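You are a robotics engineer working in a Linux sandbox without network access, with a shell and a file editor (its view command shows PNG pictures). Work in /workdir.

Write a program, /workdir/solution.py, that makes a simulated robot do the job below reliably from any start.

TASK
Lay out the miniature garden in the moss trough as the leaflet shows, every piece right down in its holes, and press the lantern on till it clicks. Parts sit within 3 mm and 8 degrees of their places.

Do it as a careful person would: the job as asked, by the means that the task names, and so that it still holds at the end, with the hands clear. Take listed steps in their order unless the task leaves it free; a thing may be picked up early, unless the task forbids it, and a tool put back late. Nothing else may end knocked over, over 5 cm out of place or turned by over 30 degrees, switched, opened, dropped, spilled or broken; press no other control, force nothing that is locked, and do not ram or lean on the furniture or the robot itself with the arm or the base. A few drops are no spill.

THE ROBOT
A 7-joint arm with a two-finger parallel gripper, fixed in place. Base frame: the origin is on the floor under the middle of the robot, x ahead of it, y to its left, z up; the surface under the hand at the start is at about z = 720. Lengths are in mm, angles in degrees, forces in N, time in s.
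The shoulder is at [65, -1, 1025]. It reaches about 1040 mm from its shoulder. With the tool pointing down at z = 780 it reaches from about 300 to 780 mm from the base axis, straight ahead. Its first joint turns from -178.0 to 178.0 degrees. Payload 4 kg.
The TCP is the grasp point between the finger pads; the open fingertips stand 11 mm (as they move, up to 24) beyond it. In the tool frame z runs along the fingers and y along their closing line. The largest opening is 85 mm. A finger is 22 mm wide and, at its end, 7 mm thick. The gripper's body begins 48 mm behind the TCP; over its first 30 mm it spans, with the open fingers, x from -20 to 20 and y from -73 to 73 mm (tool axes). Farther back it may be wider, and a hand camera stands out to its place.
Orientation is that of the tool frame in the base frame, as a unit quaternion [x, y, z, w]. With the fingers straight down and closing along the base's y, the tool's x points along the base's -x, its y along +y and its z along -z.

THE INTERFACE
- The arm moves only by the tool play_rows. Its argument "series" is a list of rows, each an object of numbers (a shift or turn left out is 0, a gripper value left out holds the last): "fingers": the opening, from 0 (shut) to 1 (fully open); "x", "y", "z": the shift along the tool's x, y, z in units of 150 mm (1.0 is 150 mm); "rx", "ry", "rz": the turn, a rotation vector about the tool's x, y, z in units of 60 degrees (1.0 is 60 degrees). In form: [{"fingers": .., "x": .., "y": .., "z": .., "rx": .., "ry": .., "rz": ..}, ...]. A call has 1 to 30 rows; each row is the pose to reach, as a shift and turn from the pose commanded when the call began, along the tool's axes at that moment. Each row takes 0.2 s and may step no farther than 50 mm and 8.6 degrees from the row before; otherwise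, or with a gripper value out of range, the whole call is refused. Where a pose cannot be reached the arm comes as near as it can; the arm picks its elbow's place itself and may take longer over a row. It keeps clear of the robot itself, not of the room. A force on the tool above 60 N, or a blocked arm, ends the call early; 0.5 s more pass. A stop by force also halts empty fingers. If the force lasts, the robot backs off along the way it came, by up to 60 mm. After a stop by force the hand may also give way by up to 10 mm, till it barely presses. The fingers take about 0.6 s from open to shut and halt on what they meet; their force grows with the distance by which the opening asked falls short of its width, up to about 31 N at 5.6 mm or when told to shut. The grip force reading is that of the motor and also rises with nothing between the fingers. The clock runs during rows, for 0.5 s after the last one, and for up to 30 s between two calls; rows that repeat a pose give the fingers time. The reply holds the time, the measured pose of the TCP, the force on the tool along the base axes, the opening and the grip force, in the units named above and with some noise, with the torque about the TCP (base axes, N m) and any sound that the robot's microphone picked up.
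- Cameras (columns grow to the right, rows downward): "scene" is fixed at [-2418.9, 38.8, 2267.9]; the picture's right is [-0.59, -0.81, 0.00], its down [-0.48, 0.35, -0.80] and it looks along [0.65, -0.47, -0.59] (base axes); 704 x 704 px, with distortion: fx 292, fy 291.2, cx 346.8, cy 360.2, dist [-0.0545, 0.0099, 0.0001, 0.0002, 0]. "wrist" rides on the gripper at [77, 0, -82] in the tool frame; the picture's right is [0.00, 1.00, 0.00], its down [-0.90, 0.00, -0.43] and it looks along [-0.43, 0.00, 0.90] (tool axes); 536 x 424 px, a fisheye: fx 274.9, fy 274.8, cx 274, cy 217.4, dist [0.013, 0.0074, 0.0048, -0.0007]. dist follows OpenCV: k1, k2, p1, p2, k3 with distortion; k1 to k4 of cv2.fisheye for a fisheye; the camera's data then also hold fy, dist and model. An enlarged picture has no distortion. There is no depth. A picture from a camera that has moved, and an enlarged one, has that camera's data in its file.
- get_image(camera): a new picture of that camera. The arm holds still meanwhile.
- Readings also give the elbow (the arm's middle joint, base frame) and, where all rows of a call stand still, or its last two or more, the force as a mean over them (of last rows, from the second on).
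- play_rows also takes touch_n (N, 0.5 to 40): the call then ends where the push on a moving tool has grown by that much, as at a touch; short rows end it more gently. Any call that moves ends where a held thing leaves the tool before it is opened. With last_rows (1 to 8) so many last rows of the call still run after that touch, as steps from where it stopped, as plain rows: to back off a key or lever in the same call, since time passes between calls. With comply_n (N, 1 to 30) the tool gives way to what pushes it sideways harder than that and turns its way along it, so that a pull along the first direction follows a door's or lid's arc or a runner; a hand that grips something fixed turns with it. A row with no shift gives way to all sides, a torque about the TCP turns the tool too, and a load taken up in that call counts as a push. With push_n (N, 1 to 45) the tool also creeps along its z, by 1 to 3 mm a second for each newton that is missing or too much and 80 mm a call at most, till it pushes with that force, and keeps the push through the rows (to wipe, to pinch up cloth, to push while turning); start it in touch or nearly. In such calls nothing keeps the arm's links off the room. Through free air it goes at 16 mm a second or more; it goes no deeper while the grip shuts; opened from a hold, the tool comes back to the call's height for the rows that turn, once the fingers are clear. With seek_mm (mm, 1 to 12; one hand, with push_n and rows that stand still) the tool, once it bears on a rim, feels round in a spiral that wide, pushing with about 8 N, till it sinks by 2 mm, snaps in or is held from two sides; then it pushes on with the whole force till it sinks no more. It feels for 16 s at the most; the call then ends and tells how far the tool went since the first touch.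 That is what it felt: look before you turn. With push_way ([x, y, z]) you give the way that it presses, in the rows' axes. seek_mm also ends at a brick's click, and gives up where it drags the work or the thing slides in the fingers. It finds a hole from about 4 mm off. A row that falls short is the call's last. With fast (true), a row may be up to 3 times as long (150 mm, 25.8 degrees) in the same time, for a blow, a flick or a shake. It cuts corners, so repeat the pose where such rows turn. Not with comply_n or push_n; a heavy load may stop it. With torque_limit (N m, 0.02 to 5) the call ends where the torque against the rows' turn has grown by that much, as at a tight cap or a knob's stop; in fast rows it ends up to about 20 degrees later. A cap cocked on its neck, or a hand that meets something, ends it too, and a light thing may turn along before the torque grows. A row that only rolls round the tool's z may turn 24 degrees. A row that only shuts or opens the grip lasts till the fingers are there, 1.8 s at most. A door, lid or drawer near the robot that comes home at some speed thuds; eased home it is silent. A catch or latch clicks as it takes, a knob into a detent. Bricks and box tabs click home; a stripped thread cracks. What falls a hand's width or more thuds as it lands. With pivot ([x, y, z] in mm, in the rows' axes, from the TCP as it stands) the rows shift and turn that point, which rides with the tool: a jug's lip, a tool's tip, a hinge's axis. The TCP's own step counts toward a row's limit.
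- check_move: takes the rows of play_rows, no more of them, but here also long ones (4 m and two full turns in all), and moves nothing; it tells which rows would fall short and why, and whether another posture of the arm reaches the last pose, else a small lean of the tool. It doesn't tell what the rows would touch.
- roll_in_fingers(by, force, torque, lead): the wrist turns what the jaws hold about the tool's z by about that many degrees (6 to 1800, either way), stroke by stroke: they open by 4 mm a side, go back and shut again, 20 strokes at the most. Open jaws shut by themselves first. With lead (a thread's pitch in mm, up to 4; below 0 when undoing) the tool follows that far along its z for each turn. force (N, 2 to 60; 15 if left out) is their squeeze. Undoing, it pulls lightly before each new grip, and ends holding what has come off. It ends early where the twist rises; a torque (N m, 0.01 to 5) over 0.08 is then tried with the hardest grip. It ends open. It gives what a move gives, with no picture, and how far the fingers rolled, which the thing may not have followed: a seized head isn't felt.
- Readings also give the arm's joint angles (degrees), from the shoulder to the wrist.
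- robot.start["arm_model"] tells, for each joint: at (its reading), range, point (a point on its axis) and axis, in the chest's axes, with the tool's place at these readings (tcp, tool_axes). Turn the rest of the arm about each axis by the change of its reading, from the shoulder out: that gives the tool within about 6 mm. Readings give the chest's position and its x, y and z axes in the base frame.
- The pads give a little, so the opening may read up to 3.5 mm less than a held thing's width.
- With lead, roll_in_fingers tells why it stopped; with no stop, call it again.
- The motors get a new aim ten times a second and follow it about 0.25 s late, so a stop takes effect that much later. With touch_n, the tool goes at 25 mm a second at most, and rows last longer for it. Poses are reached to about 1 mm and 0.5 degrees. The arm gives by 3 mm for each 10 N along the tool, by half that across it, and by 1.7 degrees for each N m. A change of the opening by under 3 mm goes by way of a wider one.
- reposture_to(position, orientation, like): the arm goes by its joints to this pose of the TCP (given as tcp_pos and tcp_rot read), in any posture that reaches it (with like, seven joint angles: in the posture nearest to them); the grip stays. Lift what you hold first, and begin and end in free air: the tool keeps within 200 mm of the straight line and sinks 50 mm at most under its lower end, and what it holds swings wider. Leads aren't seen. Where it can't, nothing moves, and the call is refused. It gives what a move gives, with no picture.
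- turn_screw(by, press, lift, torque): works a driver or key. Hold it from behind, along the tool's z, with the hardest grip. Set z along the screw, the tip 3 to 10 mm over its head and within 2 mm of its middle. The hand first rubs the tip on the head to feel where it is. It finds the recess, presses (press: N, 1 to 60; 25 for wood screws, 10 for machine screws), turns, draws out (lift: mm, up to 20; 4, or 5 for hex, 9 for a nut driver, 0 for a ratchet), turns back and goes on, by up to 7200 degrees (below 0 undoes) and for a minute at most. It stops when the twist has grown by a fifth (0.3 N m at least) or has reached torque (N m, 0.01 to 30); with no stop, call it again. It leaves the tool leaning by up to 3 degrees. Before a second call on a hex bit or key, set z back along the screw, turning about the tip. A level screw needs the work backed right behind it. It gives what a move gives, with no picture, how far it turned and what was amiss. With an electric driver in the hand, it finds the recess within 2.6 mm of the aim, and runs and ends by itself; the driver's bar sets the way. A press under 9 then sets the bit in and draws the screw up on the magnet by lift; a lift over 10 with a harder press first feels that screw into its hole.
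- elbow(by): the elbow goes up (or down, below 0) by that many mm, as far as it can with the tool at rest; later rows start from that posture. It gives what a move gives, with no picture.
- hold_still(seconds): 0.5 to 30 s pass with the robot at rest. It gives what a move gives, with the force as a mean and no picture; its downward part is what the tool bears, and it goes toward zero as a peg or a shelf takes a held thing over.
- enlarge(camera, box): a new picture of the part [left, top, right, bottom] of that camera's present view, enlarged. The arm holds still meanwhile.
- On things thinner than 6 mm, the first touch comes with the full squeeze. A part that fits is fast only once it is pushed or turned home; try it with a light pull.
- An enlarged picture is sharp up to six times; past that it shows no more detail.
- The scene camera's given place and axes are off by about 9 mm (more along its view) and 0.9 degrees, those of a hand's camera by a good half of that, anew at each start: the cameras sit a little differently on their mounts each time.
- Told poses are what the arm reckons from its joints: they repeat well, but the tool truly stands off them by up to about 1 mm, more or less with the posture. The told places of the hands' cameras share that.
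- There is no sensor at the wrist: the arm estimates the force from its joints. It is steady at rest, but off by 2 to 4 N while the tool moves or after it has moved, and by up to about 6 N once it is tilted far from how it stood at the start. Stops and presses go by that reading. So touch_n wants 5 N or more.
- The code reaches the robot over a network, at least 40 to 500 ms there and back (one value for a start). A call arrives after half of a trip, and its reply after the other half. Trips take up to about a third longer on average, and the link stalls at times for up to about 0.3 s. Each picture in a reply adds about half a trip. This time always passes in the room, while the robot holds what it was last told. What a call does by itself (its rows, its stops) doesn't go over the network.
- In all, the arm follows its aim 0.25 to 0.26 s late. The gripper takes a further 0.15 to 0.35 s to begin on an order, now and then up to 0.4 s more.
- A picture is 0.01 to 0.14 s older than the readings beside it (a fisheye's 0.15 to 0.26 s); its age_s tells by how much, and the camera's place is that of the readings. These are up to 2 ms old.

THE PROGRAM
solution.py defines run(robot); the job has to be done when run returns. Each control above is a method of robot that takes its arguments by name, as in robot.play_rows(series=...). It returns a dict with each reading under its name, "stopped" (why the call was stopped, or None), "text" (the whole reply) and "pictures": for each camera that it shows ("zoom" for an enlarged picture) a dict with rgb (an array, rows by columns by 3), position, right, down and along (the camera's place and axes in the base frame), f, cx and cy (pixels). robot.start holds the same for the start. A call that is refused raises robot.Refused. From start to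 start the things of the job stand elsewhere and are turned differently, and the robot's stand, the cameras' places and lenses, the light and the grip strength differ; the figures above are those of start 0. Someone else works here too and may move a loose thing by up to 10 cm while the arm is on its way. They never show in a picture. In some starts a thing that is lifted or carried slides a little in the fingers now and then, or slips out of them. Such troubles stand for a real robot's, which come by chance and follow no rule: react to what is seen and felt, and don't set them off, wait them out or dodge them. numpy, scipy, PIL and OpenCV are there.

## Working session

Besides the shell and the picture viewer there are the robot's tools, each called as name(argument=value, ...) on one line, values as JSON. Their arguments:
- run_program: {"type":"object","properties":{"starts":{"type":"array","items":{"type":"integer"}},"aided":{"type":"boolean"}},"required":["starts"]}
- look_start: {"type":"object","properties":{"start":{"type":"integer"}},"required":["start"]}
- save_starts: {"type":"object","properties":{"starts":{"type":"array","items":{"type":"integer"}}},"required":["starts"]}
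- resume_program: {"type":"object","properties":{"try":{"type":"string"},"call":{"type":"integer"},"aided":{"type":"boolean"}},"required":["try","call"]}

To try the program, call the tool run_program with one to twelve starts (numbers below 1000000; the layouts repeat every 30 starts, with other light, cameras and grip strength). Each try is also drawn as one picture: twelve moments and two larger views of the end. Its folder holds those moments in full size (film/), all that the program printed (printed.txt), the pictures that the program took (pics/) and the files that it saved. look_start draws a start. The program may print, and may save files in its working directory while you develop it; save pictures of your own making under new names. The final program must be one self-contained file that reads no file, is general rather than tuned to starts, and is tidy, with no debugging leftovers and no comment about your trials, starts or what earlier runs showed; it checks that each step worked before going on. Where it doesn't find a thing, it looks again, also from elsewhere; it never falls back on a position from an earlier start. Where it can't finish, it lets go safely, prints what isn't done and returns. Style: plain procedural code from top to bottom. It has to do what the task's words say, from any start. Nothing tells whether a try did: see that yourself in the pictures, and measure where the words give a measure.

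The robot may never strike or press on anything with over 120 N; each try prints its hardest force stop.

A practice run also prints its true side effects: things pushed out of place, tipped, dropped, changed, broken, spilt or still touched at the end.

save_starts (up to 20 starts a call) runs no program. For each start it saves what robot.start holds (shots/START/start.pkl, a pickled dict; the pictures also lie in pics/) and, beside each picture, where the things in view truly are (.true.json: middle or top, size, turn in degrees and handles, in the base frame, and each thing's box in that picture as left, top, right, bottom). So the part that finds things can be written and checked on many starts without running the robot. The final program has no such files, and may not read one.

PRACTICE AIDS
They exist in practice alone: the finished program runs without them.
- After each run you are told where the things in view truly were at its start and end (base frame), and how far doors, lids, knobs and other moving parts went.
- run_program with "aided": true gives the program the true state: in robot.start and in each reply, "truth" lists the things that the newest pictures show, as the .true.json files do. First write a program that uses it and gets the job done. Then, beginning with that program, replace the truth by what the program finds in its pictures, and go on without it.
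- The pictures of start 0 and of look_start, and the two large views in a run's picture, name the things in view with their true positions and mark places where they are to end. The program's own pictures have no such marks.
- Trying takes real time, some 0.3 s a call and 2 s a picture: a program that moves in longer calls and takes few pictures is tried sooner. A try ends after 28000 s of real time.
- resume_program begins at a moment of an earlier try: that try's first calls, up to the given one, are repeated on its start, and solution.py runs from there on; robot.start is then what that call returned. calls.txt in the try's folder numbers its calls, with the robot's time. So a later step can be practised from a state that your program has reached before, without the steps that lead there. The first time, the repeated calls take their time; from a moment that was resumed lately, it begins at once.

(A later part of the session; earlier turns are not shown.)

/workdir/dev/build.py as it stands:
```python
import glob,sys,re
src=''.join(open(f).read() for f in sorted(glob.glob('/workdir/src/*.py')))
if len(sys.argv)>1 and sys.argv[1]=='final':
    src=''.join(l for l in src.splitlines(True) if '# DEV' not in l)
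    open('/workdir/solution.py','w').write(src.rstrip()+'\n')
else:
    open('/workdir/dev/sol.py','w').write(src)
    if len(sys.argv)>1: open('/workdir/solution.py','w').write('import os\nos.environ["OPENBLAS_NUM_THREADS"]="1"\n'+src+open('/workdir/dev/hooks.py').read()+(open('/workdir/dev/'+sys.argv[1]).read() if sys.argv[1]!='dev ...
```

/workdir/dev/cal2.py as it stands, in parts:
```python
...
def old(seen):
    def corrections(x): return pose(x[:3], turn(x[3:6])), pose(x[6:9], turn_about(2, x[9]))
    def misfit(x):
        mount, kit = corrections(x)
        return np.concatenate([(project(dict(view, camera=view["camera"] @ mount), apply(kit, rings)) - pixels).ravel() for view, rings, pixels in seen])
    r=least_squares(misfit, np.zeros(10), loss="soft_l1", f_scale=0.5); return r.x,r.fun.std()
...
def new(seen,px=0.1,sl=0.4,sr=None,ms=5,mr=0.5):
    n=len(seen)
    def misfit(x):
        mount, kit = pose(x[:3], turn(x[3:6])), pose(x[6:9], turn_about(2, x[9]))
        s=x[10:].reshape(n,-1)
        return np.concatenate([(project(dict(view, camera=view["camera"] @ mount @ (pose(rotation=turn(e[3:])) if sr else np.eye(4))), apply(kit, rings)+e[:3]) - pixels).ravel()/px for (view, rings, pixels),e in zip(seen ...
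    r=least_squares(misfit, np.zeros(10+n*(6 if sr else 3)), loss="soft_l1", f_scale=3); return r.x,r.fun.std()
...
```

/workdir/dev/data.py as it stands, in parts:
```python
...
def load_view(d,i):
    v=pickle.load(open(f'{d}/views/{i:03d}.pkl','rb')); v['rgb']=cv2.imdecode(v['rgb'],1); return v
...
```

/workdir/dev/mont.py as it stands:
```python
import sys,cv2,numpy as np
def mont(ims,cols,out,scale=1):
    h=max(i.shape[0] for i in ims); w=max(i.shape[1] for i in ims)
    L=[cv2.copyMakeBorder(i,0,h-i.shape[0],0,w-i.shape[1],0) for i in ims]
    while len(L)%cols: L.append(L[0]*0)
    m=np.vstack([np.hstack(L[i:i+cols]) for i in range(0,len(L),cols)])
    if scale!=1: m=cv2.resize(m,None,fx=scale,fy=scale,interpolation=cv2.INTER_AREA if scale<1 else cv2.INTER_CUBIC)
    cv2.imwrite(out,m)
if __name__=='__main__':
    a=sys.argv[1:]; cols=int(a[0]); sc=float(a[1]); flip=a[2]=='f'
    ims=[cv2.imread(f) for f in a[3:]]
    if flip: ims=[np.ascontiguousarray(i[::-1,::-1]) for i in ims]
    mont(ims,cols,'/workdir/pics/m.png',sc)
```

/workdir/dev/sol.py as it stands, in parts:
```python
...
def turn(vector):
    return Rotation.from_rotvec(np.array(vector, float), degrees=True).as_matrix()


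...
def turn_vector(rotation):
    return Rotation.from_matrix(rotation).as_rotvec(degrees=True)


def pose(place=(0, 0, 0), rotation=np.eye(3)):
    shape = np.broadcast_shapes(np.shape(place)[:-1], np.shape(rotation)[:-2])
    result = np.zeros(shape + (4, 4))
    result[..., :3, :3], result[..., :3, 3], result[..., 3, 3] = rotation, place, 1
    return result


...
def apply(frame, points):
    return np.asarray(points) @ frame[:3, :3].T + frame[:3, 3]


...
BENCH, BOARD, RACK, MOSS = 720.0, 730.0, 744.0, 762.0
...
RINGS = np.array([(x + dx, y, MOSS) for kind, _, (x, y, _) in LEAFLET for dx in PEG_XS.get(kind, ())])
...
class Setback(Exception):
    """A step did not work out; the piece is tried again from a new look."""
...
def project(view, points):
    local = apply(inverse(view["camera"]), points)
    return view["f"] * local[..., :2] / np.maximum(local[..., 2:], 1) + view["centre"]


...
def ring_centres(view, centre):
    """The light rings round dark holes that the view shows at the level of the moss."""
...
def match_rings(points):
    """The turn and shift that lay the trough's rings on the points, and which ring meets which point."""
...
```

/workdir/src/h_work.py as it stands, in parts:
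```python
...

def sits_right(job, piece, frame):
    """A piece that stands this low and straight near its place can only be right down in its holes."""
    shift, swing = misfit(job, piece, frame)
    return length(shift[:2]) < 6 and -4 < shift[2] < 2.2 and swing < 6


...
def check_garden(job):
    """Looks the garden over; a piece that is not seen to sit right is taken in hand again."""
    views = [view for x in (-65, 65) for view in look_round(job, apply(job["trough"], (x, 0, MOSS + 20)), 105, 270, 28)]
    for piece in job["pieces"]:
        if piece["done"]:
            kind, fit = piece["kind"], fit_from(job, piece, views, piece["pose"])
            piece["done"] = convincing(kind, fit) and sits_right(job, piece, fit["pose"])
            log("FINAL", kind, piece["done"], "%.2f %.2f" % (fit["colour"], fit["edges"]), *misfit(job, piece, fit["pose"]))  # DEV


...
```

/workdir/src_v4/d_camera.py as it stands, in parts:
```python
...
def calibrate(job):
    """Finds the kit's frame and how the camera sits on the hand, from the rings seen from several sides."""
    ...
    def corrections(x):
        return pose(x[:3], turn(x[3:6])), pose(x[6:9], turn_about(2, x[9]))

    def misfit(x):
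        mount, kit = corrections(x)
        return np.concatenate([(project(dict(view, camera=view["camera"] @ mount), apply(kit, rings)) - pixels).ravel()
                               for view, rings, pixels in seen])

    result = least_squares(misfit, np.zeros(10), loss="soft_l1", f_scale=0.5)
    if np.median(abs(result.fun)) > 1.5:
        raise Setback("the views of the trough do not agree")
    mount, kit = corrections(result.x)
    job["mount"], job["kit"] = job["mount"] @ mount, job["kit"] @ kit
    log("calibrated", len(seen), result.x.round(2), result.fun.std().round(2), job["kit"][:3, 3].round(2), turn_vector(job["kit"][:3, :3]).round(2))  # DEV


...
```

```bash
cd /workdir; cat src/b_kit.py | sed -n 1,213p
```

```text
# ---------------------------------------------------------------- the kit

# Look of each material: log brightness, redness and blueness, then the spread of the three.
COLOURS = {
    "white": (5.05, 0.12, -0.21, 0.25, 0.06, 0.06), "stone": (4.65, 0.12, -0.22, 0.30, 0.06, 0.06),
    "red": (4.58, 1.37, -0.23, 0.25, 0.24, 0.10), "glass": (4.50, -0.02, -0.03, 0.35, 0.15, 0.14),
    "thatch": (4.70, 0.39, -0.97, 0.22, 0.05, 0.07), "brown": (4.35, 0.50, -0.45, 0.27, 0.10, 0.13),
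    "brick": (4.49, 0.62, -0.40, 0.22, 0.16, 0.06), "clay": (4.65, 0.86, -0.68, 0.22, 0.05, 0.06),
    "water": (4.25, -0.33, 0.13, 0.18, 0.11, 0.07), "brass": (4.57, 0.43, -1.04, 0.40, 0.13, 0.22),
    "tan": (4.89, 0.30, -0.55, 0.22, 0.04, 0.04), "green": (3.73, -0.63, -0.81, 0.24, 0.14, 0.12),
    "black": (3.90, 0.10, -0.14, 0.28, 0.10, 0.11), "amber": (4.68, 0.47, -1.34, 0.18, 0.06, 0.13),
    "blue": (4.58, -0.46, 0.36, 0.28, 0.11, 0.08), "tile": (4.55, 0.94, -0.35, 0.24, 0.14, 0.11),
    "cream": (5.05, 0.17, -0.54, 0.18, 0.05, 0.06), "bench": (4.52, 0.33, -0.41, 0.19, 0.03, 0.04),
    "board": (4.83, 0.29, -0.54, 0.22, 0.035, 0.04), "cork": (4.94, 0.39, -0.55, 0.20, 0.04, 0.045),
    "moss": (4.21, -0.30, -1.30, 0.24, 0.09, 0.25), "hole": (3.90, 0.05, -0.14, 0.45, 0.10, 0.20),
    "steel": (4.00, 0.12, -0.16, 0.45, 0.11, 0.14), "rail": (4.60, 1.00, -0.36, 0.25, 0.28, 0.10),
    "any": (4.40, 0.25, -0.45, 0.60, 0.50, 0.45),
}
COLOUR_INDEX = {name: i for i, name in enumerate(COLOURS)}
COLOUR_TABLE = np.float32(list(COLOURS.values()))

BENCH, BOARD, RACK, MOSS = 720.0, 730.0, 744.0, 762.0
PEG = 12.0
SIDES = (-1, 1)


def peg(x=0.0):
    return lathe("brass", [(2, 0), (3, 1), (3, PEG)], x, sides=14)


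def cottage_blocks():
    blocks = [box("stone", (-25, 25), (-20, 20), (0, 19)), box("white", (-25, 25), (-20, 20), (19, 33)),
              box("red", (-17, -5), (-20.6, -20), (17, 43)), box("glass", span(11, 13), (-20.4, -20), span(36, 13))]
    for s in SIDES:
        blocks += [box("white", (s * 15.4, s * 25), (-20, 20), (33, 54)),
                   box("white", (-15.4, 15.4), (s * 10.4, s * 20), (33, 54)),
                   box("glass", (s * 25, s * 25.4), span(0, 13), span(36, 13))]
    return blocks


def roof_blocks():
    gable = [(-26, 16), (26, 16), (0, 38)]
    return [box("brown", (-15, 15), (-10, 10), (0, 8)), box("thatch", (-28, 28), (-26, 26), (8, 16)),
            prism_x("thatch", (-28, 7.5), gable), prism_x("thatch", (18.5, 28), gable),
            *[prism_x("thatch", (7.5, 18.5), [(s * 26, 16), (s * 5.5, 16), (s * 5.5, 33.35)]) for s in SIDES]]


def canopy_blocks():
    axle = lathe("brown", [(2.4, -19), (2.4, 19)], 44, sides=10)[1][:, ::-1]
    return [peg(-23.5), peg(23.5), ("brown", axle),
            prism_x("tile", (-28, 28), [(-17, 52.2), (17, 52.2), (-17, 60), (17, 60), (0, 71)]),
            *[box("brown", span(s * 23.5, 8.8), span(0, 8.8), (PEG, 52.2)) for s in SIDES]]


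def bridge_blocks():
    arch = [(x, 25 - 9 * (x / 28) ** 2) for x in np.linspace(-28, 28, 9)]
    rail = [(x, 34 - 9.6 * (x / 26.7) ** 2) for x in np.linspace(-26.7, 26.7, 7)]
    blocks = [peg(-21), peg(21), prism_y("tan", (-12, 12), [(-28, PEG), (28, PEG)] + arch)]
    for s in SIDES:
        ys = span(s * 10.5, 1.8)
        blocks += [prism_y("rail", ys, [(x, z + d * 1.3) for x, z in rail[i:i + 2] for d in SIDES]) for i in range(6)]
        blocks += [box("rail", span(x, 1.9), ys, (15, 34 - 9.6 * (x / 26.7) ** 2)) for x in np.linspace(-25.8, 25.8, 5)]
    return blocks


def seat_blocks():
    return [peg(-14), peg(14), box("blue", (-20, 20), (-8, 8), (21, 24)), box("blue", (-20, 20), (5, 7.8), (24, 38)),
            *[box("blue", span(s * 14, 9), span(0, 13.8), (PEG, 21)) for s in SIDES]]


def fence_blocks():
    picket = [(-2.5, 15), (2.5, 15), (-2.5, 37.2), (2.5, 37.2), (0, 40.8)]
    return [peg(-20), peg(20), box("white", (-27, 27), (-4.5, 4.5), (PEG, 15)),
            box("white", (-26, 26), (-2, 2), (28, 31)),
            *[prism_y("white", (-1.45, 1.45), [(x + i * 7.83, z) for x, z in picket]) for i in range(-3, 4)]]


BLOCKS = {
    "cottage": cottage_blocks(), "roof": roof_blocks(), "canopy": canopy_blocks(), "bridge": bridge_blocks(),
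    "seat": seat_blocks(), "fence": fence_blocks(),
    "chimney": [box("brick", (-5, 5), (-5, 5), (0, 36)), lathe("clay", [(3.3, 36), (3.1, 42)], sides=12)],
    "well": [lathe("stone", [(16, 0), (16, 31), (15, 32)], sides=28),
             lathe("water", [(11.4, 31), (11.4, 32.1)], sides=28)],
    "fir": [peg(), lathe("brown", [(5, PEG), (5, 26)]), lathe("green", [(18, 26), (9.8, 42)]),
            lathe("green", [(15, 42), (8.6, 57)]), lathe("green", [(11, 57), (0.9, 86)])],
    "post": [peg(), lathe("black", [(8, PEG), (8, 17), (6, 21)]), lathe("black", [(6, 21), (6, 52)]),
             lathe("brass", [(3, 52), (3, 57.6), (2, 59.5)], sides=14)],
    "lantern": [lathe("black", [(7.5, 0), (7.5, 8)]), lathe("amber", [(7.5, 8), (8.4, 20)]),
                lathe("black", [(9.5, 20), (9.5, 21.5), (2, 28)])],
    "toadstool": [peg(), lathe("white", [(6.5, PEG), (5, 30)]),
                  lathe("red", [(12, 30), (12.2, 35), (10.7, 39), (8, 42), (1, 44)])],
}
PEG_XS = {"canopy": (-23.5, 23.5), "bridge": (-21, 21), "seat": (-14, 14), "fence": (-20, 20),
          "fir": (0,), "post": (0,), "toadstool": (0,)}
KEY_COLOURS = {"cottage": ["white"], "roof": ["thatch"], "fir": ["green"], "seat": ["blue"], "canopy": ["tile"],
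               "fence": ["white"], "well": ["stone", "water"], "toadstool": ["red"], "chimney": ["brick", "clay"],
               "lantern": ["black", "amber"], "post": ["black"], "bridge": ["rail", "brass"]}
ROUND = ("well", "fir", "post", "lantern", "toadstool")
# Turns about its upright axis that leave a piece as it is.
SYMMETRY = {"cottage": [0], "roof": [0], "seat": [0], "canopy": [0, 180], "bridge": [0, 180], "fence": [0, 180],
            "chimney": [0, 90, 180, 270], **{kind: list(range(0, 360, 15)) for kind in ROUND}}

# The leaflet, step by step: the piece, the piece that it sits on, and the place of its foot on that or in the trough.
LEAFLET = [
    ("cottage", None, (-90, 46, MOSS - 14)),
    ("roof", "cottage", (0, 0, 46)),
    ("chimney", "roof", (13, 0, 18)),
    ("well", None, (88, 50, MOSS - 14)),
    ("canopy", None, (88, 50, MOSS - PEG)),
    ("bridge", None, (24, -8, MOSS - PEG)),
    ("fir", None, (-18, 56, MOSS - PEG)),
    ("post", None, (-40, -16, MOSS - PEG)),
    ("lantern", "post", (0, 0, 52)),
    ("toadstool", None, (112, -8, MOSS - PEG)),
    ("toadstool", None, (74, -28, MOSS - PEG)),
    ("seat", None, (-98, -20, MOSS - PEG)),
    ("fence", None, (-96, -66, MOSS - PEG)),
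    ("fence", None, (-34, -66, MOSS - PEG)),
    ("fence", None, (94, -66, MOSS - PEG)),
]
# The holes of the two racks beside the trough, where a piece can stand for a new grip.
RACK_SLOTS = {"fir": [(-320, 85)], "seat": [(-320, 15)], "post": [(-345, -70)], "canopy": [(320, 90)],
              "bridge": [(320, 25)], "toadstool": [(215, 25), (215, -35)],
              "fence": [(320, -35), (320, -90), (222, -90)]}
RACK_POCKETS = {"cottage": (-215, 85, BOARD), "roof": (-215, 0, RACK - 8), "chimney": (-215, -85, BOARD),
                "well": (215, 90, BOARD)}
RINGS = np.array([(x + dx, y, MOSS) for kind, _, (x, y, _) in LEAFLET for dx in PEG_XS.get(kind, ())])
RACK_HOLES = np.array([(x + dx, y, RACK) for kind in RACK_SLOTS for x, y in RACK_SLOTS[kind] for dx in PEG_XS[kind]])

GROUND = [box("bench", (-465, 465), (-260, 490), (600, BENCH)), box("board", (-410, 410), (-145, 145), (700, BOARD)),
          *[box("cork", (s * 175, s * 375), (-122.5, 122.5), (700, RACK)) for s in SIDES]]
TROUGH = [box("clay", (-139, 139), (-94, 94), (700, MOSS))]
# The counter to the left of the bench, the table to its right and the cloth at its back.
NEIGHBOURS = [box("any", (-1500, -472), (-110, 600), (600, 882)), box("any", (472, 1500), (-900, 600), (600, 762)),
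              box("any", (-400, -140), (320, 600), (600, 790))]
# More room to keep out of: what stands on the counter and the table, the wall and its shelf.
KEEP_OUT = [box("any", (-1500, -535), (-150, 600), (600, 960)), box("any", (630, 1500), (-900, 600), (600, 1050)),
            box("any", (-1500, 1500), (480, 600), (600, 2000)), box("any", (-1500, 1500), (220, 600), (1220, 2000))]
TENT = [prism_x("any", (-210, 210), [(-96.5, 0), (96.5, 0), (0, 265)])]


def disc(colour, x, y, z, radius, lift):
    return lathe(colour, [(radius, z - 0.1), (radius, z + lift)], x, y, sides=24 if radius > 10 else 16)


def trough_marks():
    """The moss, stream, rings and holes, as thin blocks on top of the trough."""
    blocks = [box("moss", (-133, 133), (-88, 88), (750, MOSS + 0.02)),
              box("any", (7, 42), (-88, 88), (750, MOSS + 0.03)),
              box("hole", span(-90, 51), span(46, 41), (MOSS - 0.1, MOSS + 0.06)),
              disc("hole", 88, 50, MOSS, 16.6, 0.06)]
    for ring in RINGS:
        blocks += [disc("cream", *ring, 6.1, 0.04), disc("hole", *ring, 3.7, 0.06)]
    return blocks


def rack_marks():
    blocks = [disc("board", *RACK_POCKETS["well"][:2], RACK, 16.6, 0.06)]
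    for kind, (width, depth) in (("cottage", (51, 41)), ("roof", (31, 21)), ("chimney", (11, 11))):
        x, y, _ = RACK_POCKETS[kind]
        blocks.append(box("board", span(x, width), span(y, depth), (RACK - 0.1, RACK + 0.06)))
    return blocks + [disc("hole", *hole, 3.7, 0.06) for hole in RACK_HOLES]


@lru_cache(None)
def solid_of(kind):
    return add_skin(make_solid(BLOCKS[kind]), 1500)


# ---------------------------------------------------------------- the hand

OPEN = 85.0


def finger_tip(gap):
    """How far the fingertips stand beyond the TCP."""
    return np.sqrt(57.5 ** 2 - (gap / 2 - 5.6) ** 2) - 33


def link(half_width, a, b, radius):
    along = unit(np.subtract(b, a)) * radius
    across = along[::-1] * [1, -1]
    corners = [end + s * across * k + out * along * m
               for end, out in ((a, -1), (b, 1)) for s in SIDES for k, m in ((1, 0.4), (0.4, 1))]
    return prism_x("steel", (-half_width, half_width), corners)


def finger_blocks(gap):
    """The finger on the +y side, in the tool's frame."""
    y, tip = gap / 2, finger_tip(gap)
    joint, heel = np.array([y + 7.6, tip - 44.5]), np.array([y + 25.6, tip - 51])
    swing = np.arctan2(37, 44) - np.arctan2(joint[0] - 13.2, joint[1] + 77.5) - 0.12
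    crank = np.array([30.6 + 31.7 * np.cos(swing), -83.5 + 31.7 * np.sin(swing)])
    return [box("steel", (-11, 11), (y, y + 7.3), (tip - 37.5, tip)),
            prism_x("steel", (-7.5, 7.5), [(y + 7, tip - 6), (y + 12.5, tip - 6), (y + 14, tip - 12),
                                           (y + 14, tip - 44), (y + 7, tip - 44)]),
            link(13.5, joint, heel, 6.5), link(19.5, np.array([13.2, -77.5]), joint, 6.3), link(13.5, crank, heel, 6.5)]


def palm_blocks():
    camera = apply(pose((77, 0, -82), turn_about(1, -25.5)), box("steel", (-14, 14), (-14, 14), (-28, 0))[1])
    return [box("steel", (-19, 19), (-44, 44), (-100, -72)), box("steel", (-15, 15), (-26, 26), (-75, -48)),
            lathe("steel", [(41, -150), (41, -92)], sides=8), box("steel", (-57, -30), (-20, 20), (-125, -77)),
            ("steel", np.r_[camera, box("steel", (30, 31), (-8, 8), (-125, -108))[1]]),
            box("steel", (0, 85), (-48, 48), (-185, -130)), lathe("steel", [(52, -370), (52, -145)], sides=8)]


@lru_cache(None)
def hand_solid(gap):
    finger = finger_blocks(gap)
    return make_solid(finger + [(colour, points * [1, -1, 1]) for colour, points in finger] + palm_blocks(), 8)
```

```bash
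cd /workdir/dev; cat > cal5.py <<'E'
from data import *
out={}
for d in sorted(glob.glob('/workdir/runs/01[3-79]_*')):
    vs=[load_view(d,i) for i in range(2,8)]
    seen=[None]
    for v in vs:
        pts=ring_centres(v,np.array([0,-5,MOSS])); _,rings,found=match_rings(pts)
        if len(rings)>=8: seen.append(({k:v[k] for k in('f','centre','camera')},RINGS[rings],project(v,pts[found])))
    tr=[t for v in vs for t in v['truth'] or [] if t['name']=='moss trough']
    out[os.path.basename(d)]=(vs[0]['kit'],seen,tr[0]['centre'] if tr else None)
pickle.dump(out,open('/workdir/dev/cal_live.pkl','wb'))
E
python3 cal5.py
cat > cal6.py <<'E'
from cal2 import *
D=pickle.load(open('cal_live.pkl','rb'))
for kw in (None,dict(px=0.04,sl=0.4),dict(px=0.04,sl=0.4,sr=0.06),dict(px=0.04,sl=0.4,sr=0.1),dict(px=0.04,sl=0.4,sr=0.2),dict(px=0.04,sl=0.4,sr=0.1,ms=1e3,mr=1e3)):
    H=[];Z=[]
    for k,(kit,seen,c) in D.items():
        h=turn_vector(kit[:3,:3])[2]; b,t=new(seen[1:],**kw) if kw else old(seen[1:]); H.append((h+b[9]+22.5)%45-22.5)
        if c is not None: Z.append(apply(kit,b[6:9])-np.r_[c[:2],0])
    H=np.array(H);Z=np.array(Z); print(kw,'heading rms %.3f max %.2f'%(np.sqrt((H**2).mean()),abs(H).max()),'pos mean',Z.mean(0),'sd',Z.std(0),'max',abs(Z).max(0),flush=True)
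E
python3 cal6.py
```

```text
None heading rms 0.313 max 1.12 pos mean [ 0.08 -0.08 -0.22] sd [0.5  0.45 0.48] max [1.38 1.15 1.52]
{'px': 0.04, 'sl': 0.4} heading rms 0.115 max 0.40 pos mean [ 0.07 -0.08 -0.22] sd [0.46 0.45 0.46] max [1.22 1.25 1.39]
{'px': 0.04, 'sl': 0.4, 'sr': 0.06} heading rms 0.076 max 0.25 pos mean [ 0.03 -0.16 -0.16] sd [0.37 0.43 0.43] max [1.11 1.61 1.06]
{'px': 0.04, 'sl': 0.4, 'sr': 0.1} heading rms 0.062 max 0.19 pos mean [ 0.03 -0.18 -0.15] sd [0.37 0.42 0.43] max [1.09 1.63 1.08]
{'px': 0.04, 'sl': 0.4, 'sr': 0.2} heading rms 0.051 max 0.12 pos mean [ 0.03 -0.18 -0.15] sd [0.36 0.42 0.43] max [1.07 1.63 1.08]
{'px': 0.04, 'sl': 0.4, 'sr': 0.1, 'ms': 1000.0, 'mr': 1000.0} heading rms 0.063 max 0.18 pos mean [ 0.03 -0.18 -0.16] sd [0.37 0.42 0.43] max [1.09 1.62 1.04]
```

```bash
cd /workdir; diff -rq src src_v4; python3 - <<'E'
p='src/d_camera.py'; s=open(p).read()
a=s.index('    def misfit(x):\n'); b=s.index('    mount, kit = corrections(result.x)')
s=s[:a]+'''    def errors(x):
        """How far the rings are off in the views, each of which may stand a little off its told pose."""
        (mount, kit), slack = corrections(x), x[10:].reshape(-1, 6)
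        gaps = [project(dict(view, camera=view["camera"] @ mount @ pose(s[:3], turn(s[3:]))), apply(kit, rings)) - at
                for (view, rings, at), s in zip(seen, slack)]
        return np.r_[np.concatenate(gaps).ravel(), (slack * np.repeat((0.1, 0.25), 3)).ravel()]

    result = least_squares(errors, np.zeros(10 + 6 * len(seen)), loss="soft_l1", f_scale=0.15)
    if np.median(abs(result.fun)) > 0.5 or abs(result.x[10:]).max() > 4:
        raise Setback("the views of the trough do not agree")
'''+s[b:]
s=s.replace('result.x.round(2), result.fun.std().round(2)','result.x[:10].round(2), abs(result.x[10:]).max(), result.fun.std().round(2)')
open(p,'w').write(s)
E
python3 dev/build.py; cd dev; cat > cal7.py <<'E'
from data import *
H=[]
for d in sorted(glob.glob('/workdir/runs/01[0-79]_*')):
    try: vs=[load_view(d,i) for i in range(2,8)]
    except Exception: continue
    it=iter(vs); sol.go_to_viewpoint=lambda *a:None; sol.take_view=lambda *a:next(it)
    L=[]; sol.log=lambda *a:L.append(a)
    job=dict(kit=vs[0]['kit'],mount=np.eye(4)); t=time.time()
    try: sol.calibrate(job)
    except Setback as e: print(d,e); continue
    h=(turn_vector(job['kit'][:3,:3])[2]+22.5)%45-22.5; H.append((h,job['kit'][2,3],L[0][3],L[0][4],time.time()-t))
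H=np.array(H); print(len(H),'rms',np.sqrt((H**2).mean(0)),'max',abs(H).max(0))
E
python3 cal7.py; cd ..; sed -n 1,244p src/g_planning.py
```

```text
47 rms [0.05 0.47 0.3  0.03 1.34] max [0.13 1.05 0.52 0.04 1.49]
# ---------------------------------------------------------------- choosing grips

# Ways to grip each piece: the axis along which the fingers close, the width there, the point that the pads
# have to cover (across, up), and how much less welcome that is than the best way.
GRIPS = {
    "cottage": [("x", 50.8, 0, 43, 0), ("y", 40.6, 0, 43, 0), ("x", 50.8, 0, 22, 1), ("y", 40.6, 0, 22, 1)],
    "roof": [("x", 56, 0, 20, 0), ("y", 52, 0, 13, 0.3)],
    "chimney": [("y", 10, 0, 30, 0), ("y", 10, 0, 20, 1)],
    "well": [("y", 32, 0, 27, 0), ("y", 32, 0, 14, 1)],
    "canopy": [("x", 56, 0, 59, 0), ("y", 34, 0, 57, 0.3), ("x", 55.8, 0, 40, 0.5)],
    "bridge": [("y", 24, 0, 22, 0), ("x", 56, 0, 15, 0.5), ("x", 56, -7, 15, 1), ("x", 56, 7, 15, 1)],
    "fir": [("y", 32.5, 0, 42.3, 0), ("y", 36, 0, 26.3, 0.3), ("y", 24.5, 0, 57.3, 1.5)],
    "post": [("y", 12, 0, 42, 0), ("y", 12, 0, 33, 0)],
    "lantern": [("y", 19, 0, 20.7, 0)],
    "toadstool": [("y", 24.4, 0, 33, 0)],
    "seat": [("y", 16, 0, 23, 0), ("x", 40, 3, 24, 0), ("x", 40, 6.4, 31, 0.7), ("x", 40, -3, 22.5, 0.7)],
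    "fence": [("y", 4, 0, 29.5, 0), ("x", 52, -1, 30, 2), ("x", 52, 1, 30, 2),
              ("x", 54, -2, 13.5, 3), ("x", 54, 2, 13.5, 3)],
}
# Where on the pad that point may lie (aside from its middle, in from its end), and at what further cost.
PAD_SPOTS = [(aside, depth, cost + abs(aside) / 6) for depth, cost in ((3.5, 2), (6.5, 0.5), (11, 0))
             for aside in (-6.5, 0, 6.5)] + [(-9, 2, 9), (9, 2, 9)]
GRIP = np.dtype([("tool", float, (4, 4)), ("width", float), ("cost", float)])
# Turns about its x axis in which a piece can be put down on flat ground for a new grip.
RESTING = {"cottage": (0, 90, -90), "roof": (0, 27, -27, 90, -90), "chimney": (0, 90), "well": (0, 90),
           "canopy": (75,), "bridge": (90, 50), "fir": (104,), "post": (93,), "lantern": (0, 84), "toadstool": (73,),
           "seat": (83, -83), "fence": (97,)}
DEPTHS = {"cottage": 14, "roof": 8, "chimney": 20, "well": 14, "lantern": 8}
SPARE_SPOTS = np.array([(x * s, y, RACK) for s in SIDES
                        for x, y in ((270, -40), (270, 5), (270, 55), (285, -80), (325, -25))])
SPARE = 8.0
REGRIP_COST, TOPPLE_COST, DEAD_END_COST = 5.0, 35.0, 60.0


def backed(tools, by):
    return shifted(tools, -by * tools[..., :3, 2])


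def standoff(job, tool):
    """The tool pose backed off from a grip, as far as the arm's reach allows."""
    tools = np.array([backed(tool, by) for by in (55, 47, 39, 30)])
    return tools[np.r_[np.isfinite(arm_strain(job, tools[:-1])), True].argmax()]


def clean_grips(kind, grips):
    """Those of the grips in which the hand comes in freely and meets the piece with its pads alone."""
    kept = [grips[:0]]
    for width in np.unique(grips["width"]):
        for some in batches(grips[grips["width"] == width], 1000):
            for back, spare, least in ((0, 0, -0.7), (0, SPARE, 2.5), (15, SPARE, 2.5), (30, SPARE, 2.5)):
                some = some[hand_to_points(backed(some["tool"], back), width + spare, outline_points(kind), 3) > least]
            kept.append(some)
    return np.concatenate(kept)


def as_grips(tips, width, cost):
    """Grips from tool poses that have their origin between the fingertips."""
    grips = np.zeros(len(tips), GRIP)
    grips["tool"], grips["width"], grips["cost"] = backed(tips, finger_tip(width)[..., None]), width, cost
    return grips


@lru_cache(None)
def usual_grips(kind):
    flips = turn_about(2, [0] if 180 in SYMMETRY[kind] else [0, 180])
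    rotations = (flips[:, None] @ TOOL_DOWN @ turn_about(1, np.arange(-180, 180, 7.5))).reshape(-1, 3, 3)
    grips = []
    for (axis, width, across, up, cost), (aside, depth, extra) in product(GRIPS[kind], PAD_SPOTS):
        point = (0, across, up) if axis == "x" else (across, 0, up)
        frames = pose(point, turn_about(2, 90 * (axis == "x")) @ rotations)
        grips.append(as_grips(frames @ pose((aside, 0, depth)), width, cost + extra))
    return clean_grips(kind, np.concatenate(grips))


def grips_at(kind, tips):
    """Closes the pads on the piece from each fingertip pose; keeps the grips whose two contacts face each other."""
    x, y, z = np.moveaxis(spread(inverse(tips), outline_points(kind, 2.5)), 2, 0)
    inset = np.minimum(11 - abs(x), -z)
    ends, insets, lows, highs = [], [], [], []
    for side in SIDES:
        ends.append((side * y).max(1, where=inset > -0.5, initial=-99))
        contact = (side * y > ends[-1][:, None] - 0.6) & (inset > 2)
        insets.append(inset.max(1, where=contact, initial=0))
        lows.append([v.min(1, where=contact, initial=99) for v in (x, z)])
        highs.append([v.max(1, where=contact, initial=-99) for v in (x, z)])
    width = np.clip(np.round(ends[0] + ends[1]), 1, OPEN)
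    skew = length(np.maximum(np.max(lows, 0) - np.min(highs, 0), 0).T) / width
    weight_at = spread(inverse(tips), solid_of(kind)["skin"].mean(0)[None])[:, 0, ::2]
    lever = length(np.mean(lows + highs, 0).T - weight_at)
    cost = 2 + 12 * skew + lever / 6 + 5 * np.exp(1 - np.min(insets, 0) / 2)
    grips = as_grips(shifted(tips, tips[:, :3, 1] * (ends[1] - ends[0])[:, None] / 2), width, cost)
    return grips[(skew < 0.4) & (width > 2) & (width < OPEN - SPARE)]


def makeshift_grips(job, piece):
    """Grips at random from about above, for getting a piece out of a tight corner."""
    kind, frame, random = piece["kind"], same_poses(piece["kind"], piece["pose"])[0], job["random"]
    count = 10000 if kind in ROUND else 40000
    leans = random.normal(size=(count, 3)) * [1, 1, 0] * random.uniform(3, 30, (count, 1))
    rotations = frame[:3, :3].T @ turn(leans) @ turn_about(2, random.uniform(0, 360, count)) @ TOOL_DOWN
    pad_spots = random.uniform((-9, 0, 2), (9, 0, 9), (count, 3))
    tips = pose(random.choice(outline_points(kind), count), rotations) @ pose(pad_spots)
    tips = tips[np.isfinite(arm_strain(job, frame @ backed(tips, 22)))]
    grips = [grips_at(kind, some) for some in batches(tips, 500)]
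    return clean_grips(kind, np.concatenate([np.zeros(0, GRIP)] + grips))


def present_grip(job):
    return np.array([(inverse(job["hold"]), finger_gap(job), 0)], GRIP)


def lean_cost(tools):
    lean = angle_between(tools[..., :3, 2], -UP)
    return (lean / 38) ** 2 + (lean / 57) ** 8


def room_for_grip(job, tools, width, points, least):
    """How much room the hand has to come in, close and lift; the count ends where it is less than the least."""
    room = np.full(len(tools), 9.0)
    for back, lift, spare in ((0, 0, 0), (0, 0, SPARE), (20, 0, SPARE), (45, 0, SPARE), (0, 18, 0)):
        moved = shifted(backed(tools, back), lift * UP)
        for check in (partial(hand_to_room, job), partial(hand_to_points, points=points)):
            alive = room > least
            room[alive] = np.minimum(room[alive], check(moved[alive], width + spare, enough=9))
    return room


def grip_costs(job, piece, frames, grips, least=0.0):
    """For each grip, the least cost of having the hand on the piece in one of the frames, and which frame that is."""
    tools = frames[:, None] @ grips["tool"]
    upright = angle_between(tools[..., :3, 2], -UP) < 72
    costs = np.full(upright.shape, np.inf)
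    points = points_near(job, others(job, piece), frames, 230)
    offset = points - apply(frames[0], solid_of(piece["kind"])["middle"])
    points = points[offset[:, 2] > 0.3 * length(offset[:, :2]) - 60]
    for width in np.unique(grips["width"]):
        for index in batches(np.flatnonzero((grips["width"] == width) & upright), 400):
            trial = tools.reshape(-1, 4, 4)[index]
            room = room_for_grip(job, trial, width, points, least)
            cost = 1.5 * arm_strain(job, trial) + np.minimum(0.5 * arm_strain(job, backed(trial, 35)), 4)
            cost += lean_cost(trial) + 3 * np.exp((1.2 - room) / 1.8) + 4 * (room < 1.2)
            for failed in piece["failed"]:
                apart = inverse(failed) @ trial
                cost += 3 * np.exp(-length(apart[:, :3, 3]) / 30 - length(turn_vector(apart[:, :3, :3])) / 25)
            costs.flat[index] = np.where(room > least, cost, np.inf)
    return costs.min(0), frames[costs.argmin(0)]


def same_poses(kind, frame):
    """All poses that look the same; for a round piece one of them has a level y axis."""
    if kind in ROUND:
        frame = pose(frame[:3, 3], frame_along(frame[:3, 2], UP + [1e-4, 0, 0]))
    return frame @ pose(rotation=turn_about(2, SYMMETRY[kind]))


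# A stop is a way to leave a piece: its poses there, how deep it is put in and how far short of the bottom that is.

def hole_stops(kind, frame, final):
    """A piece may be let go right down in its holes or, where the fingers are in the way, partly in."""
    depth = DEPTHS.get(kind, PEG)
    frames = same_poses(kind, frame)[::2 if kind in ROUND else 1]
    shorts = [(0, 0)] if kind == "lantern" else [(0, 0), (0.3 * depth, 2), (0.55 * depth, 3.5)]
    return [dict(frames=shifted(frames, short * UP), depth=depth - short, short=short, cost=cost, final=final)
            for short, cost in shorts]


def spare_stops(job, piece):
    """Places on the racks where the piece can be put down for a new grip."""
    kind, solid, stops = piece["kind"], solid_of(piece["kind"]), []
    for home in rack_poses(kind):
        for spin in [0] if 180 in SYMMETRY[kind] else [0, 180]:
            frame = home @ pose(rotation=turn_about(2, spin))
            way_down = np.array([shifted(frame, lift * UP) for lift in (30, 15, 0)])
            if piece_clearance(job, piece, way_down, room=False).min() > 4:
                stops += hole_stops(kind, frame, False)
    spots = [spot for spot in SPARE_SPOTS if is_free(job, piece, spot, solid["radius"] + 20)]
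    spots.sort(key=lambda spot: abs(length(apply(job["kit"], spot)[:2]) - 560) + length(spot - middle_of(piece)) / 4)
    attitudes = [(turn_about(0, tilt), 1) for tilt in RESTING[kind]] + [(piece["pose"][:3, :3], TOPPLE_COST)]
    for spot, (attitude, cost), spin in product(spots[:2], attitudes, range(0, 360, 45)):
        rotation = turn_about(2, spin) @ attitude
        frame = pose(spot - np.r_[(rotation @ solid["middle"])[:2], (solid["corners"] @ rotation[2]).min()], rotation)
        if piece_clearance(job, piece, frame[None], room=False)[0] > 14:
            frames = same_poses(kind, frame)[::12 if kind in ROUND else 1]
            stops.append(dict(frames=frames, depth=0, short=0, cost=cost, final=False))
    return stops


def with_onward_costs(job, piece, spare, final):
    """The spare stops, their costs raised by what it takes to get from there to a final one in one or two moves."""
    grips, stops = usual_grips(piece["kind"]), final + spare
    there = np.array([grip_costs(job, piece, stop["frames"], grips)[0] for stop in stops])
    seated = np.maximum.accumulate([i * (stop["short"] == 0) for i, stop in enumerate(stops)])
    own = np.array([stop["cost"] for stop in stops])
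    to_go = np.r_[np.zeros(len(final)), np.full(len(spare), DEAD_END_COST)]
    for _ in range(2):
        onward = (there + (own + to_go)[:, None]).min(0) + grips["cost"]
        to_go[len(final):] = REGRIP_COST + (there[seated] + onward).min(1, initial=DEAD_END_COST)[len(final):]
    return [dict(stop, cost=cost) for stop, cost in zip(stops, own + to_go)][len(final):]


def best_move(job, piece, stops, grips, best=None):
    """The cheapest move that takes the piece to one of the stops in one of the grips, unless the one given is."""
    best = best or {"cost": np.inf}
    if job["held"] is piece:
        pick, starts = np.zeros(1), piece["pose"][None]
    else:
        pick, starts = grip_costs(job, piece, same_poses(piece["kind"], piece["pose"]), grips)
    for stop in sorted(stops, key=lambda stop: stop["cost"]):
        worth = np.flatnonzero(pick + grips["cost"] + stop["cost"] < best["cost"])
        if len(worth):
            leave, ends = grip_costs(job, piece, stop["frames"], grips[worth])
            total = (pick + grips["cost"])[worth] + leave + stop["cost"]
            i, k = worth[total.argmin()], total.argmin()
            if total[k] < best["cost"]:
                best = dict(stop, start=starts[i], end=ends[k], cost=total[k],
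                            grip=grips["tool"][i], width=grips["width"][i])
                best["note"] = "tilt %.0f total %.1f pick %.1f own %.1f leave %.1f stop %.1f w %.0f lean %.0f -> %.0f %s short %.0f" % (angle_between(piece["pose"][:3, 2], UP), total[k], pick[i], grips["cost"][i], leave[k], stop["cost"], best["width"], *[angle_between((f @ best["grip"])[:3, 2], -UP) for f in (starts[i], ends[k])], "final" if stop["final"] else "%s tilt %.0f" % (ends[k][:3, 3].round(), angle_between(ends[k][:3, 2], UP)), stop["short"])  # DEV
    return best


def plan_move(job, piece):
    """Tries the plain grips from above, then all usual ones, then a stop on the racks, then makeshift grips."""
    grips, final = usual_grips(piece["kind"]), hole_stops(piece["kind"], goal_of(job, piece), True)
    move = best_move(job, piece, final[:1], grips[grips["cost"] + lean_cost(grips["tool"]) < grips["cost"].min() + 1.3])
    if move["cost"] > 3.5:
        move = best_move(job, piece, final, grips[lean_cost(grips["tool"]) < 7], move)
    if move["cost"] > REGRIP_COST + 3:
        spare = with_onward_costs(job, piece, spare_stops(job, piece), final)
        move = best_move(job, piece, spare, grips, move)
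        flat = [stop for stop in spare if not stop["depth"] and stop["cost"] + 4 < move["cost"]]
        if flat:
            before = move["cost"]  # DEV
            move = best_move(job, piece, flat, makeshift_grips(job, piece), move)
            if move["cost"] < before: move["note"] += " MAKESHIFT %.1f" % before  # DEV
    if not np.isfinite(move["cost"]):
        raise Setback("there is no room to grip it")
    log("plan", piece["kind"], move["note"])  # DEV
    return move


def goal_of(job, piece):
    return (job["trough"] if piece["host"] is None else piece["host"]["pose"]) @ pose(piece["place"])
```

```bash
cd /workdir; python3 - <<'E'
p='src/h_work.py'; s=open(p).read()
s=s.replace('def sits_right(job, piece, frame):','def sits_right(job, piece, frame, leeway=1.0):')
s=s.replace('-4 < shift[2] < 2.2 and swing < 6\n','-4 < shift[2] < 2.2 * leeway and swing < 6 * leeway\n')
s=s.replace('sits_right(job, piece, fit["pose"])\n','sits_right(job, piece, fit["pose"], leeway=1.35)\n')
s=s.replace('"""Looks the garden over; a piece that is not seen to sit right is taken in hand again."""','"""Looks the garden over from farther off; a piece that no longer seems to sit right is taken in hand again."""')
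open(p,'w').write(s)
E
python3 dev/build.py final; python3 -m py_compile solution.py; python3 -m pyflakes solution.py 2>&1 | head; awk 'length>120' solution.py | head; grep -nE "DEV|log\(|dev_|truth|open\(" solution.py | head; diff dev/final_v1.py solution.py; cp solution.py dev/final_v2.py; rm -rf src_v5; cp -r src src_v5; md5sum solution.py; sed -n 1,40p solution.py
```

```text
python3.13: No module named pyflakes
988:    return cv2.transform(np.log(np.float32(rgb) + 15), mix)
1059:        patch["evidence"][colour] = np.tanh(np.log((like + 1) / (patch["usual"] + patch["unknown"] * like + 1)) / 3)
954,957c954,959
<     def misfit(x):
<         mount, kit = corrections(x)
<         return np.concatenate([(project(dict(view, camera=view["camera"] @ mount), apply(kit, rings)) - pixels).ravel()
<                                for view, rings, pixels in seen])
---
>     def errors(x):
>         """How far the rings are off in the views, each of which may stand a little off its told pose."""
>         (mount, kit), slack = corrections(x), x[10:].reshape(-1, 6)
>         gaps = [project(dict(view, camera=view["camera"] @ mount @ pose(s[:3], turn(s[3:]))), apply(kit, rings)) - at
>                 for (view, rings, at), s in zip(seen, slack)]
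>         return np.r_[np.concatenate(gaps).ravel(), (slack * np.repeat((0.1, 0.25), 3)).ravel()]
959,960c961,962
<     result = least_squares(misfit, np.zeros(10), loss="soft_l1", f_scale=0.5)
<     if np.median(abs(result.fun)) > 1.5:
---
>     result = least_squares(errors, np.zeros(10 + 6 * len(seen)), loss="soft_l1", f_scale=0.15)
>     if np.median(abs(result.fun)) > 0.5 or abs(result.x[10:]).max() > 4:
1913c1915
< def sits_right(job, piece, frame):
---
> def sits_right(job, piece, frame, leeway=1.0):
1916c1918
<     return length(shift[:2]) < 6 and -4 < shift[2] < 2.2 and swing < 6
---
>     return length(shift[:2]) < 6 and -4 < shift[2] < 2.2 * leeway and swing < 6 * leeway
1944c1946
<     """Looks the garden over; a piece that is not seen to sit right is taken in hand again."""
---
>     """Looks the garden over from farther off; a piece that no longer seems to sit right is taken in hand again."""
1949c1951
<             piece["done"] = convincing(kind, fit) and sits_right(job, piece, fit["pose"])
---
>             piece["done"] = convincing(kind, fit) and sits_right(job, piece, fit["pose"], leeway=1.35)
945b215fed0438988ad8a7abd083367b  solution.py
"""Lays out the miniature garden in the order of the leaflet.

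Lengths are in mm and angles in degrees. A pose is a 4 x 4 matrix. Unless said otherwise it is
given in the kit's frame: origin on the floor under the middle of the trough, x along the trough
to the right, y to the back, z up.
"""
from contextlib import suppress
from functools import lru_cache, partial
from itertools import product

import cv2
import numpy as np
from scipy import ndimage
from scipy.optimize import least_squares
from scipy.spatial import ConvexHull
from scipy.spatial.transform import Rotation

cv2.setNumThreads(1)

# ---------------------------------------------------------------- geometry

UP = np.array([0.0, 0.0, 1.0])


def length(v):
    return np.sqrt(np.einsum("...i,...i", v, v))


def unit(v):
    v = np.asarray(v, float)
    return v / (length(v)[..., None] + 1e-12)


def turn(vector):
    return Rotation.from_rotvec(np.array(vector, float), degrees=True).as_matrix()


def turn_about(axis, angle):
    return turn(np.multiply.outer(angle, np.eye(3)[axis]))
```

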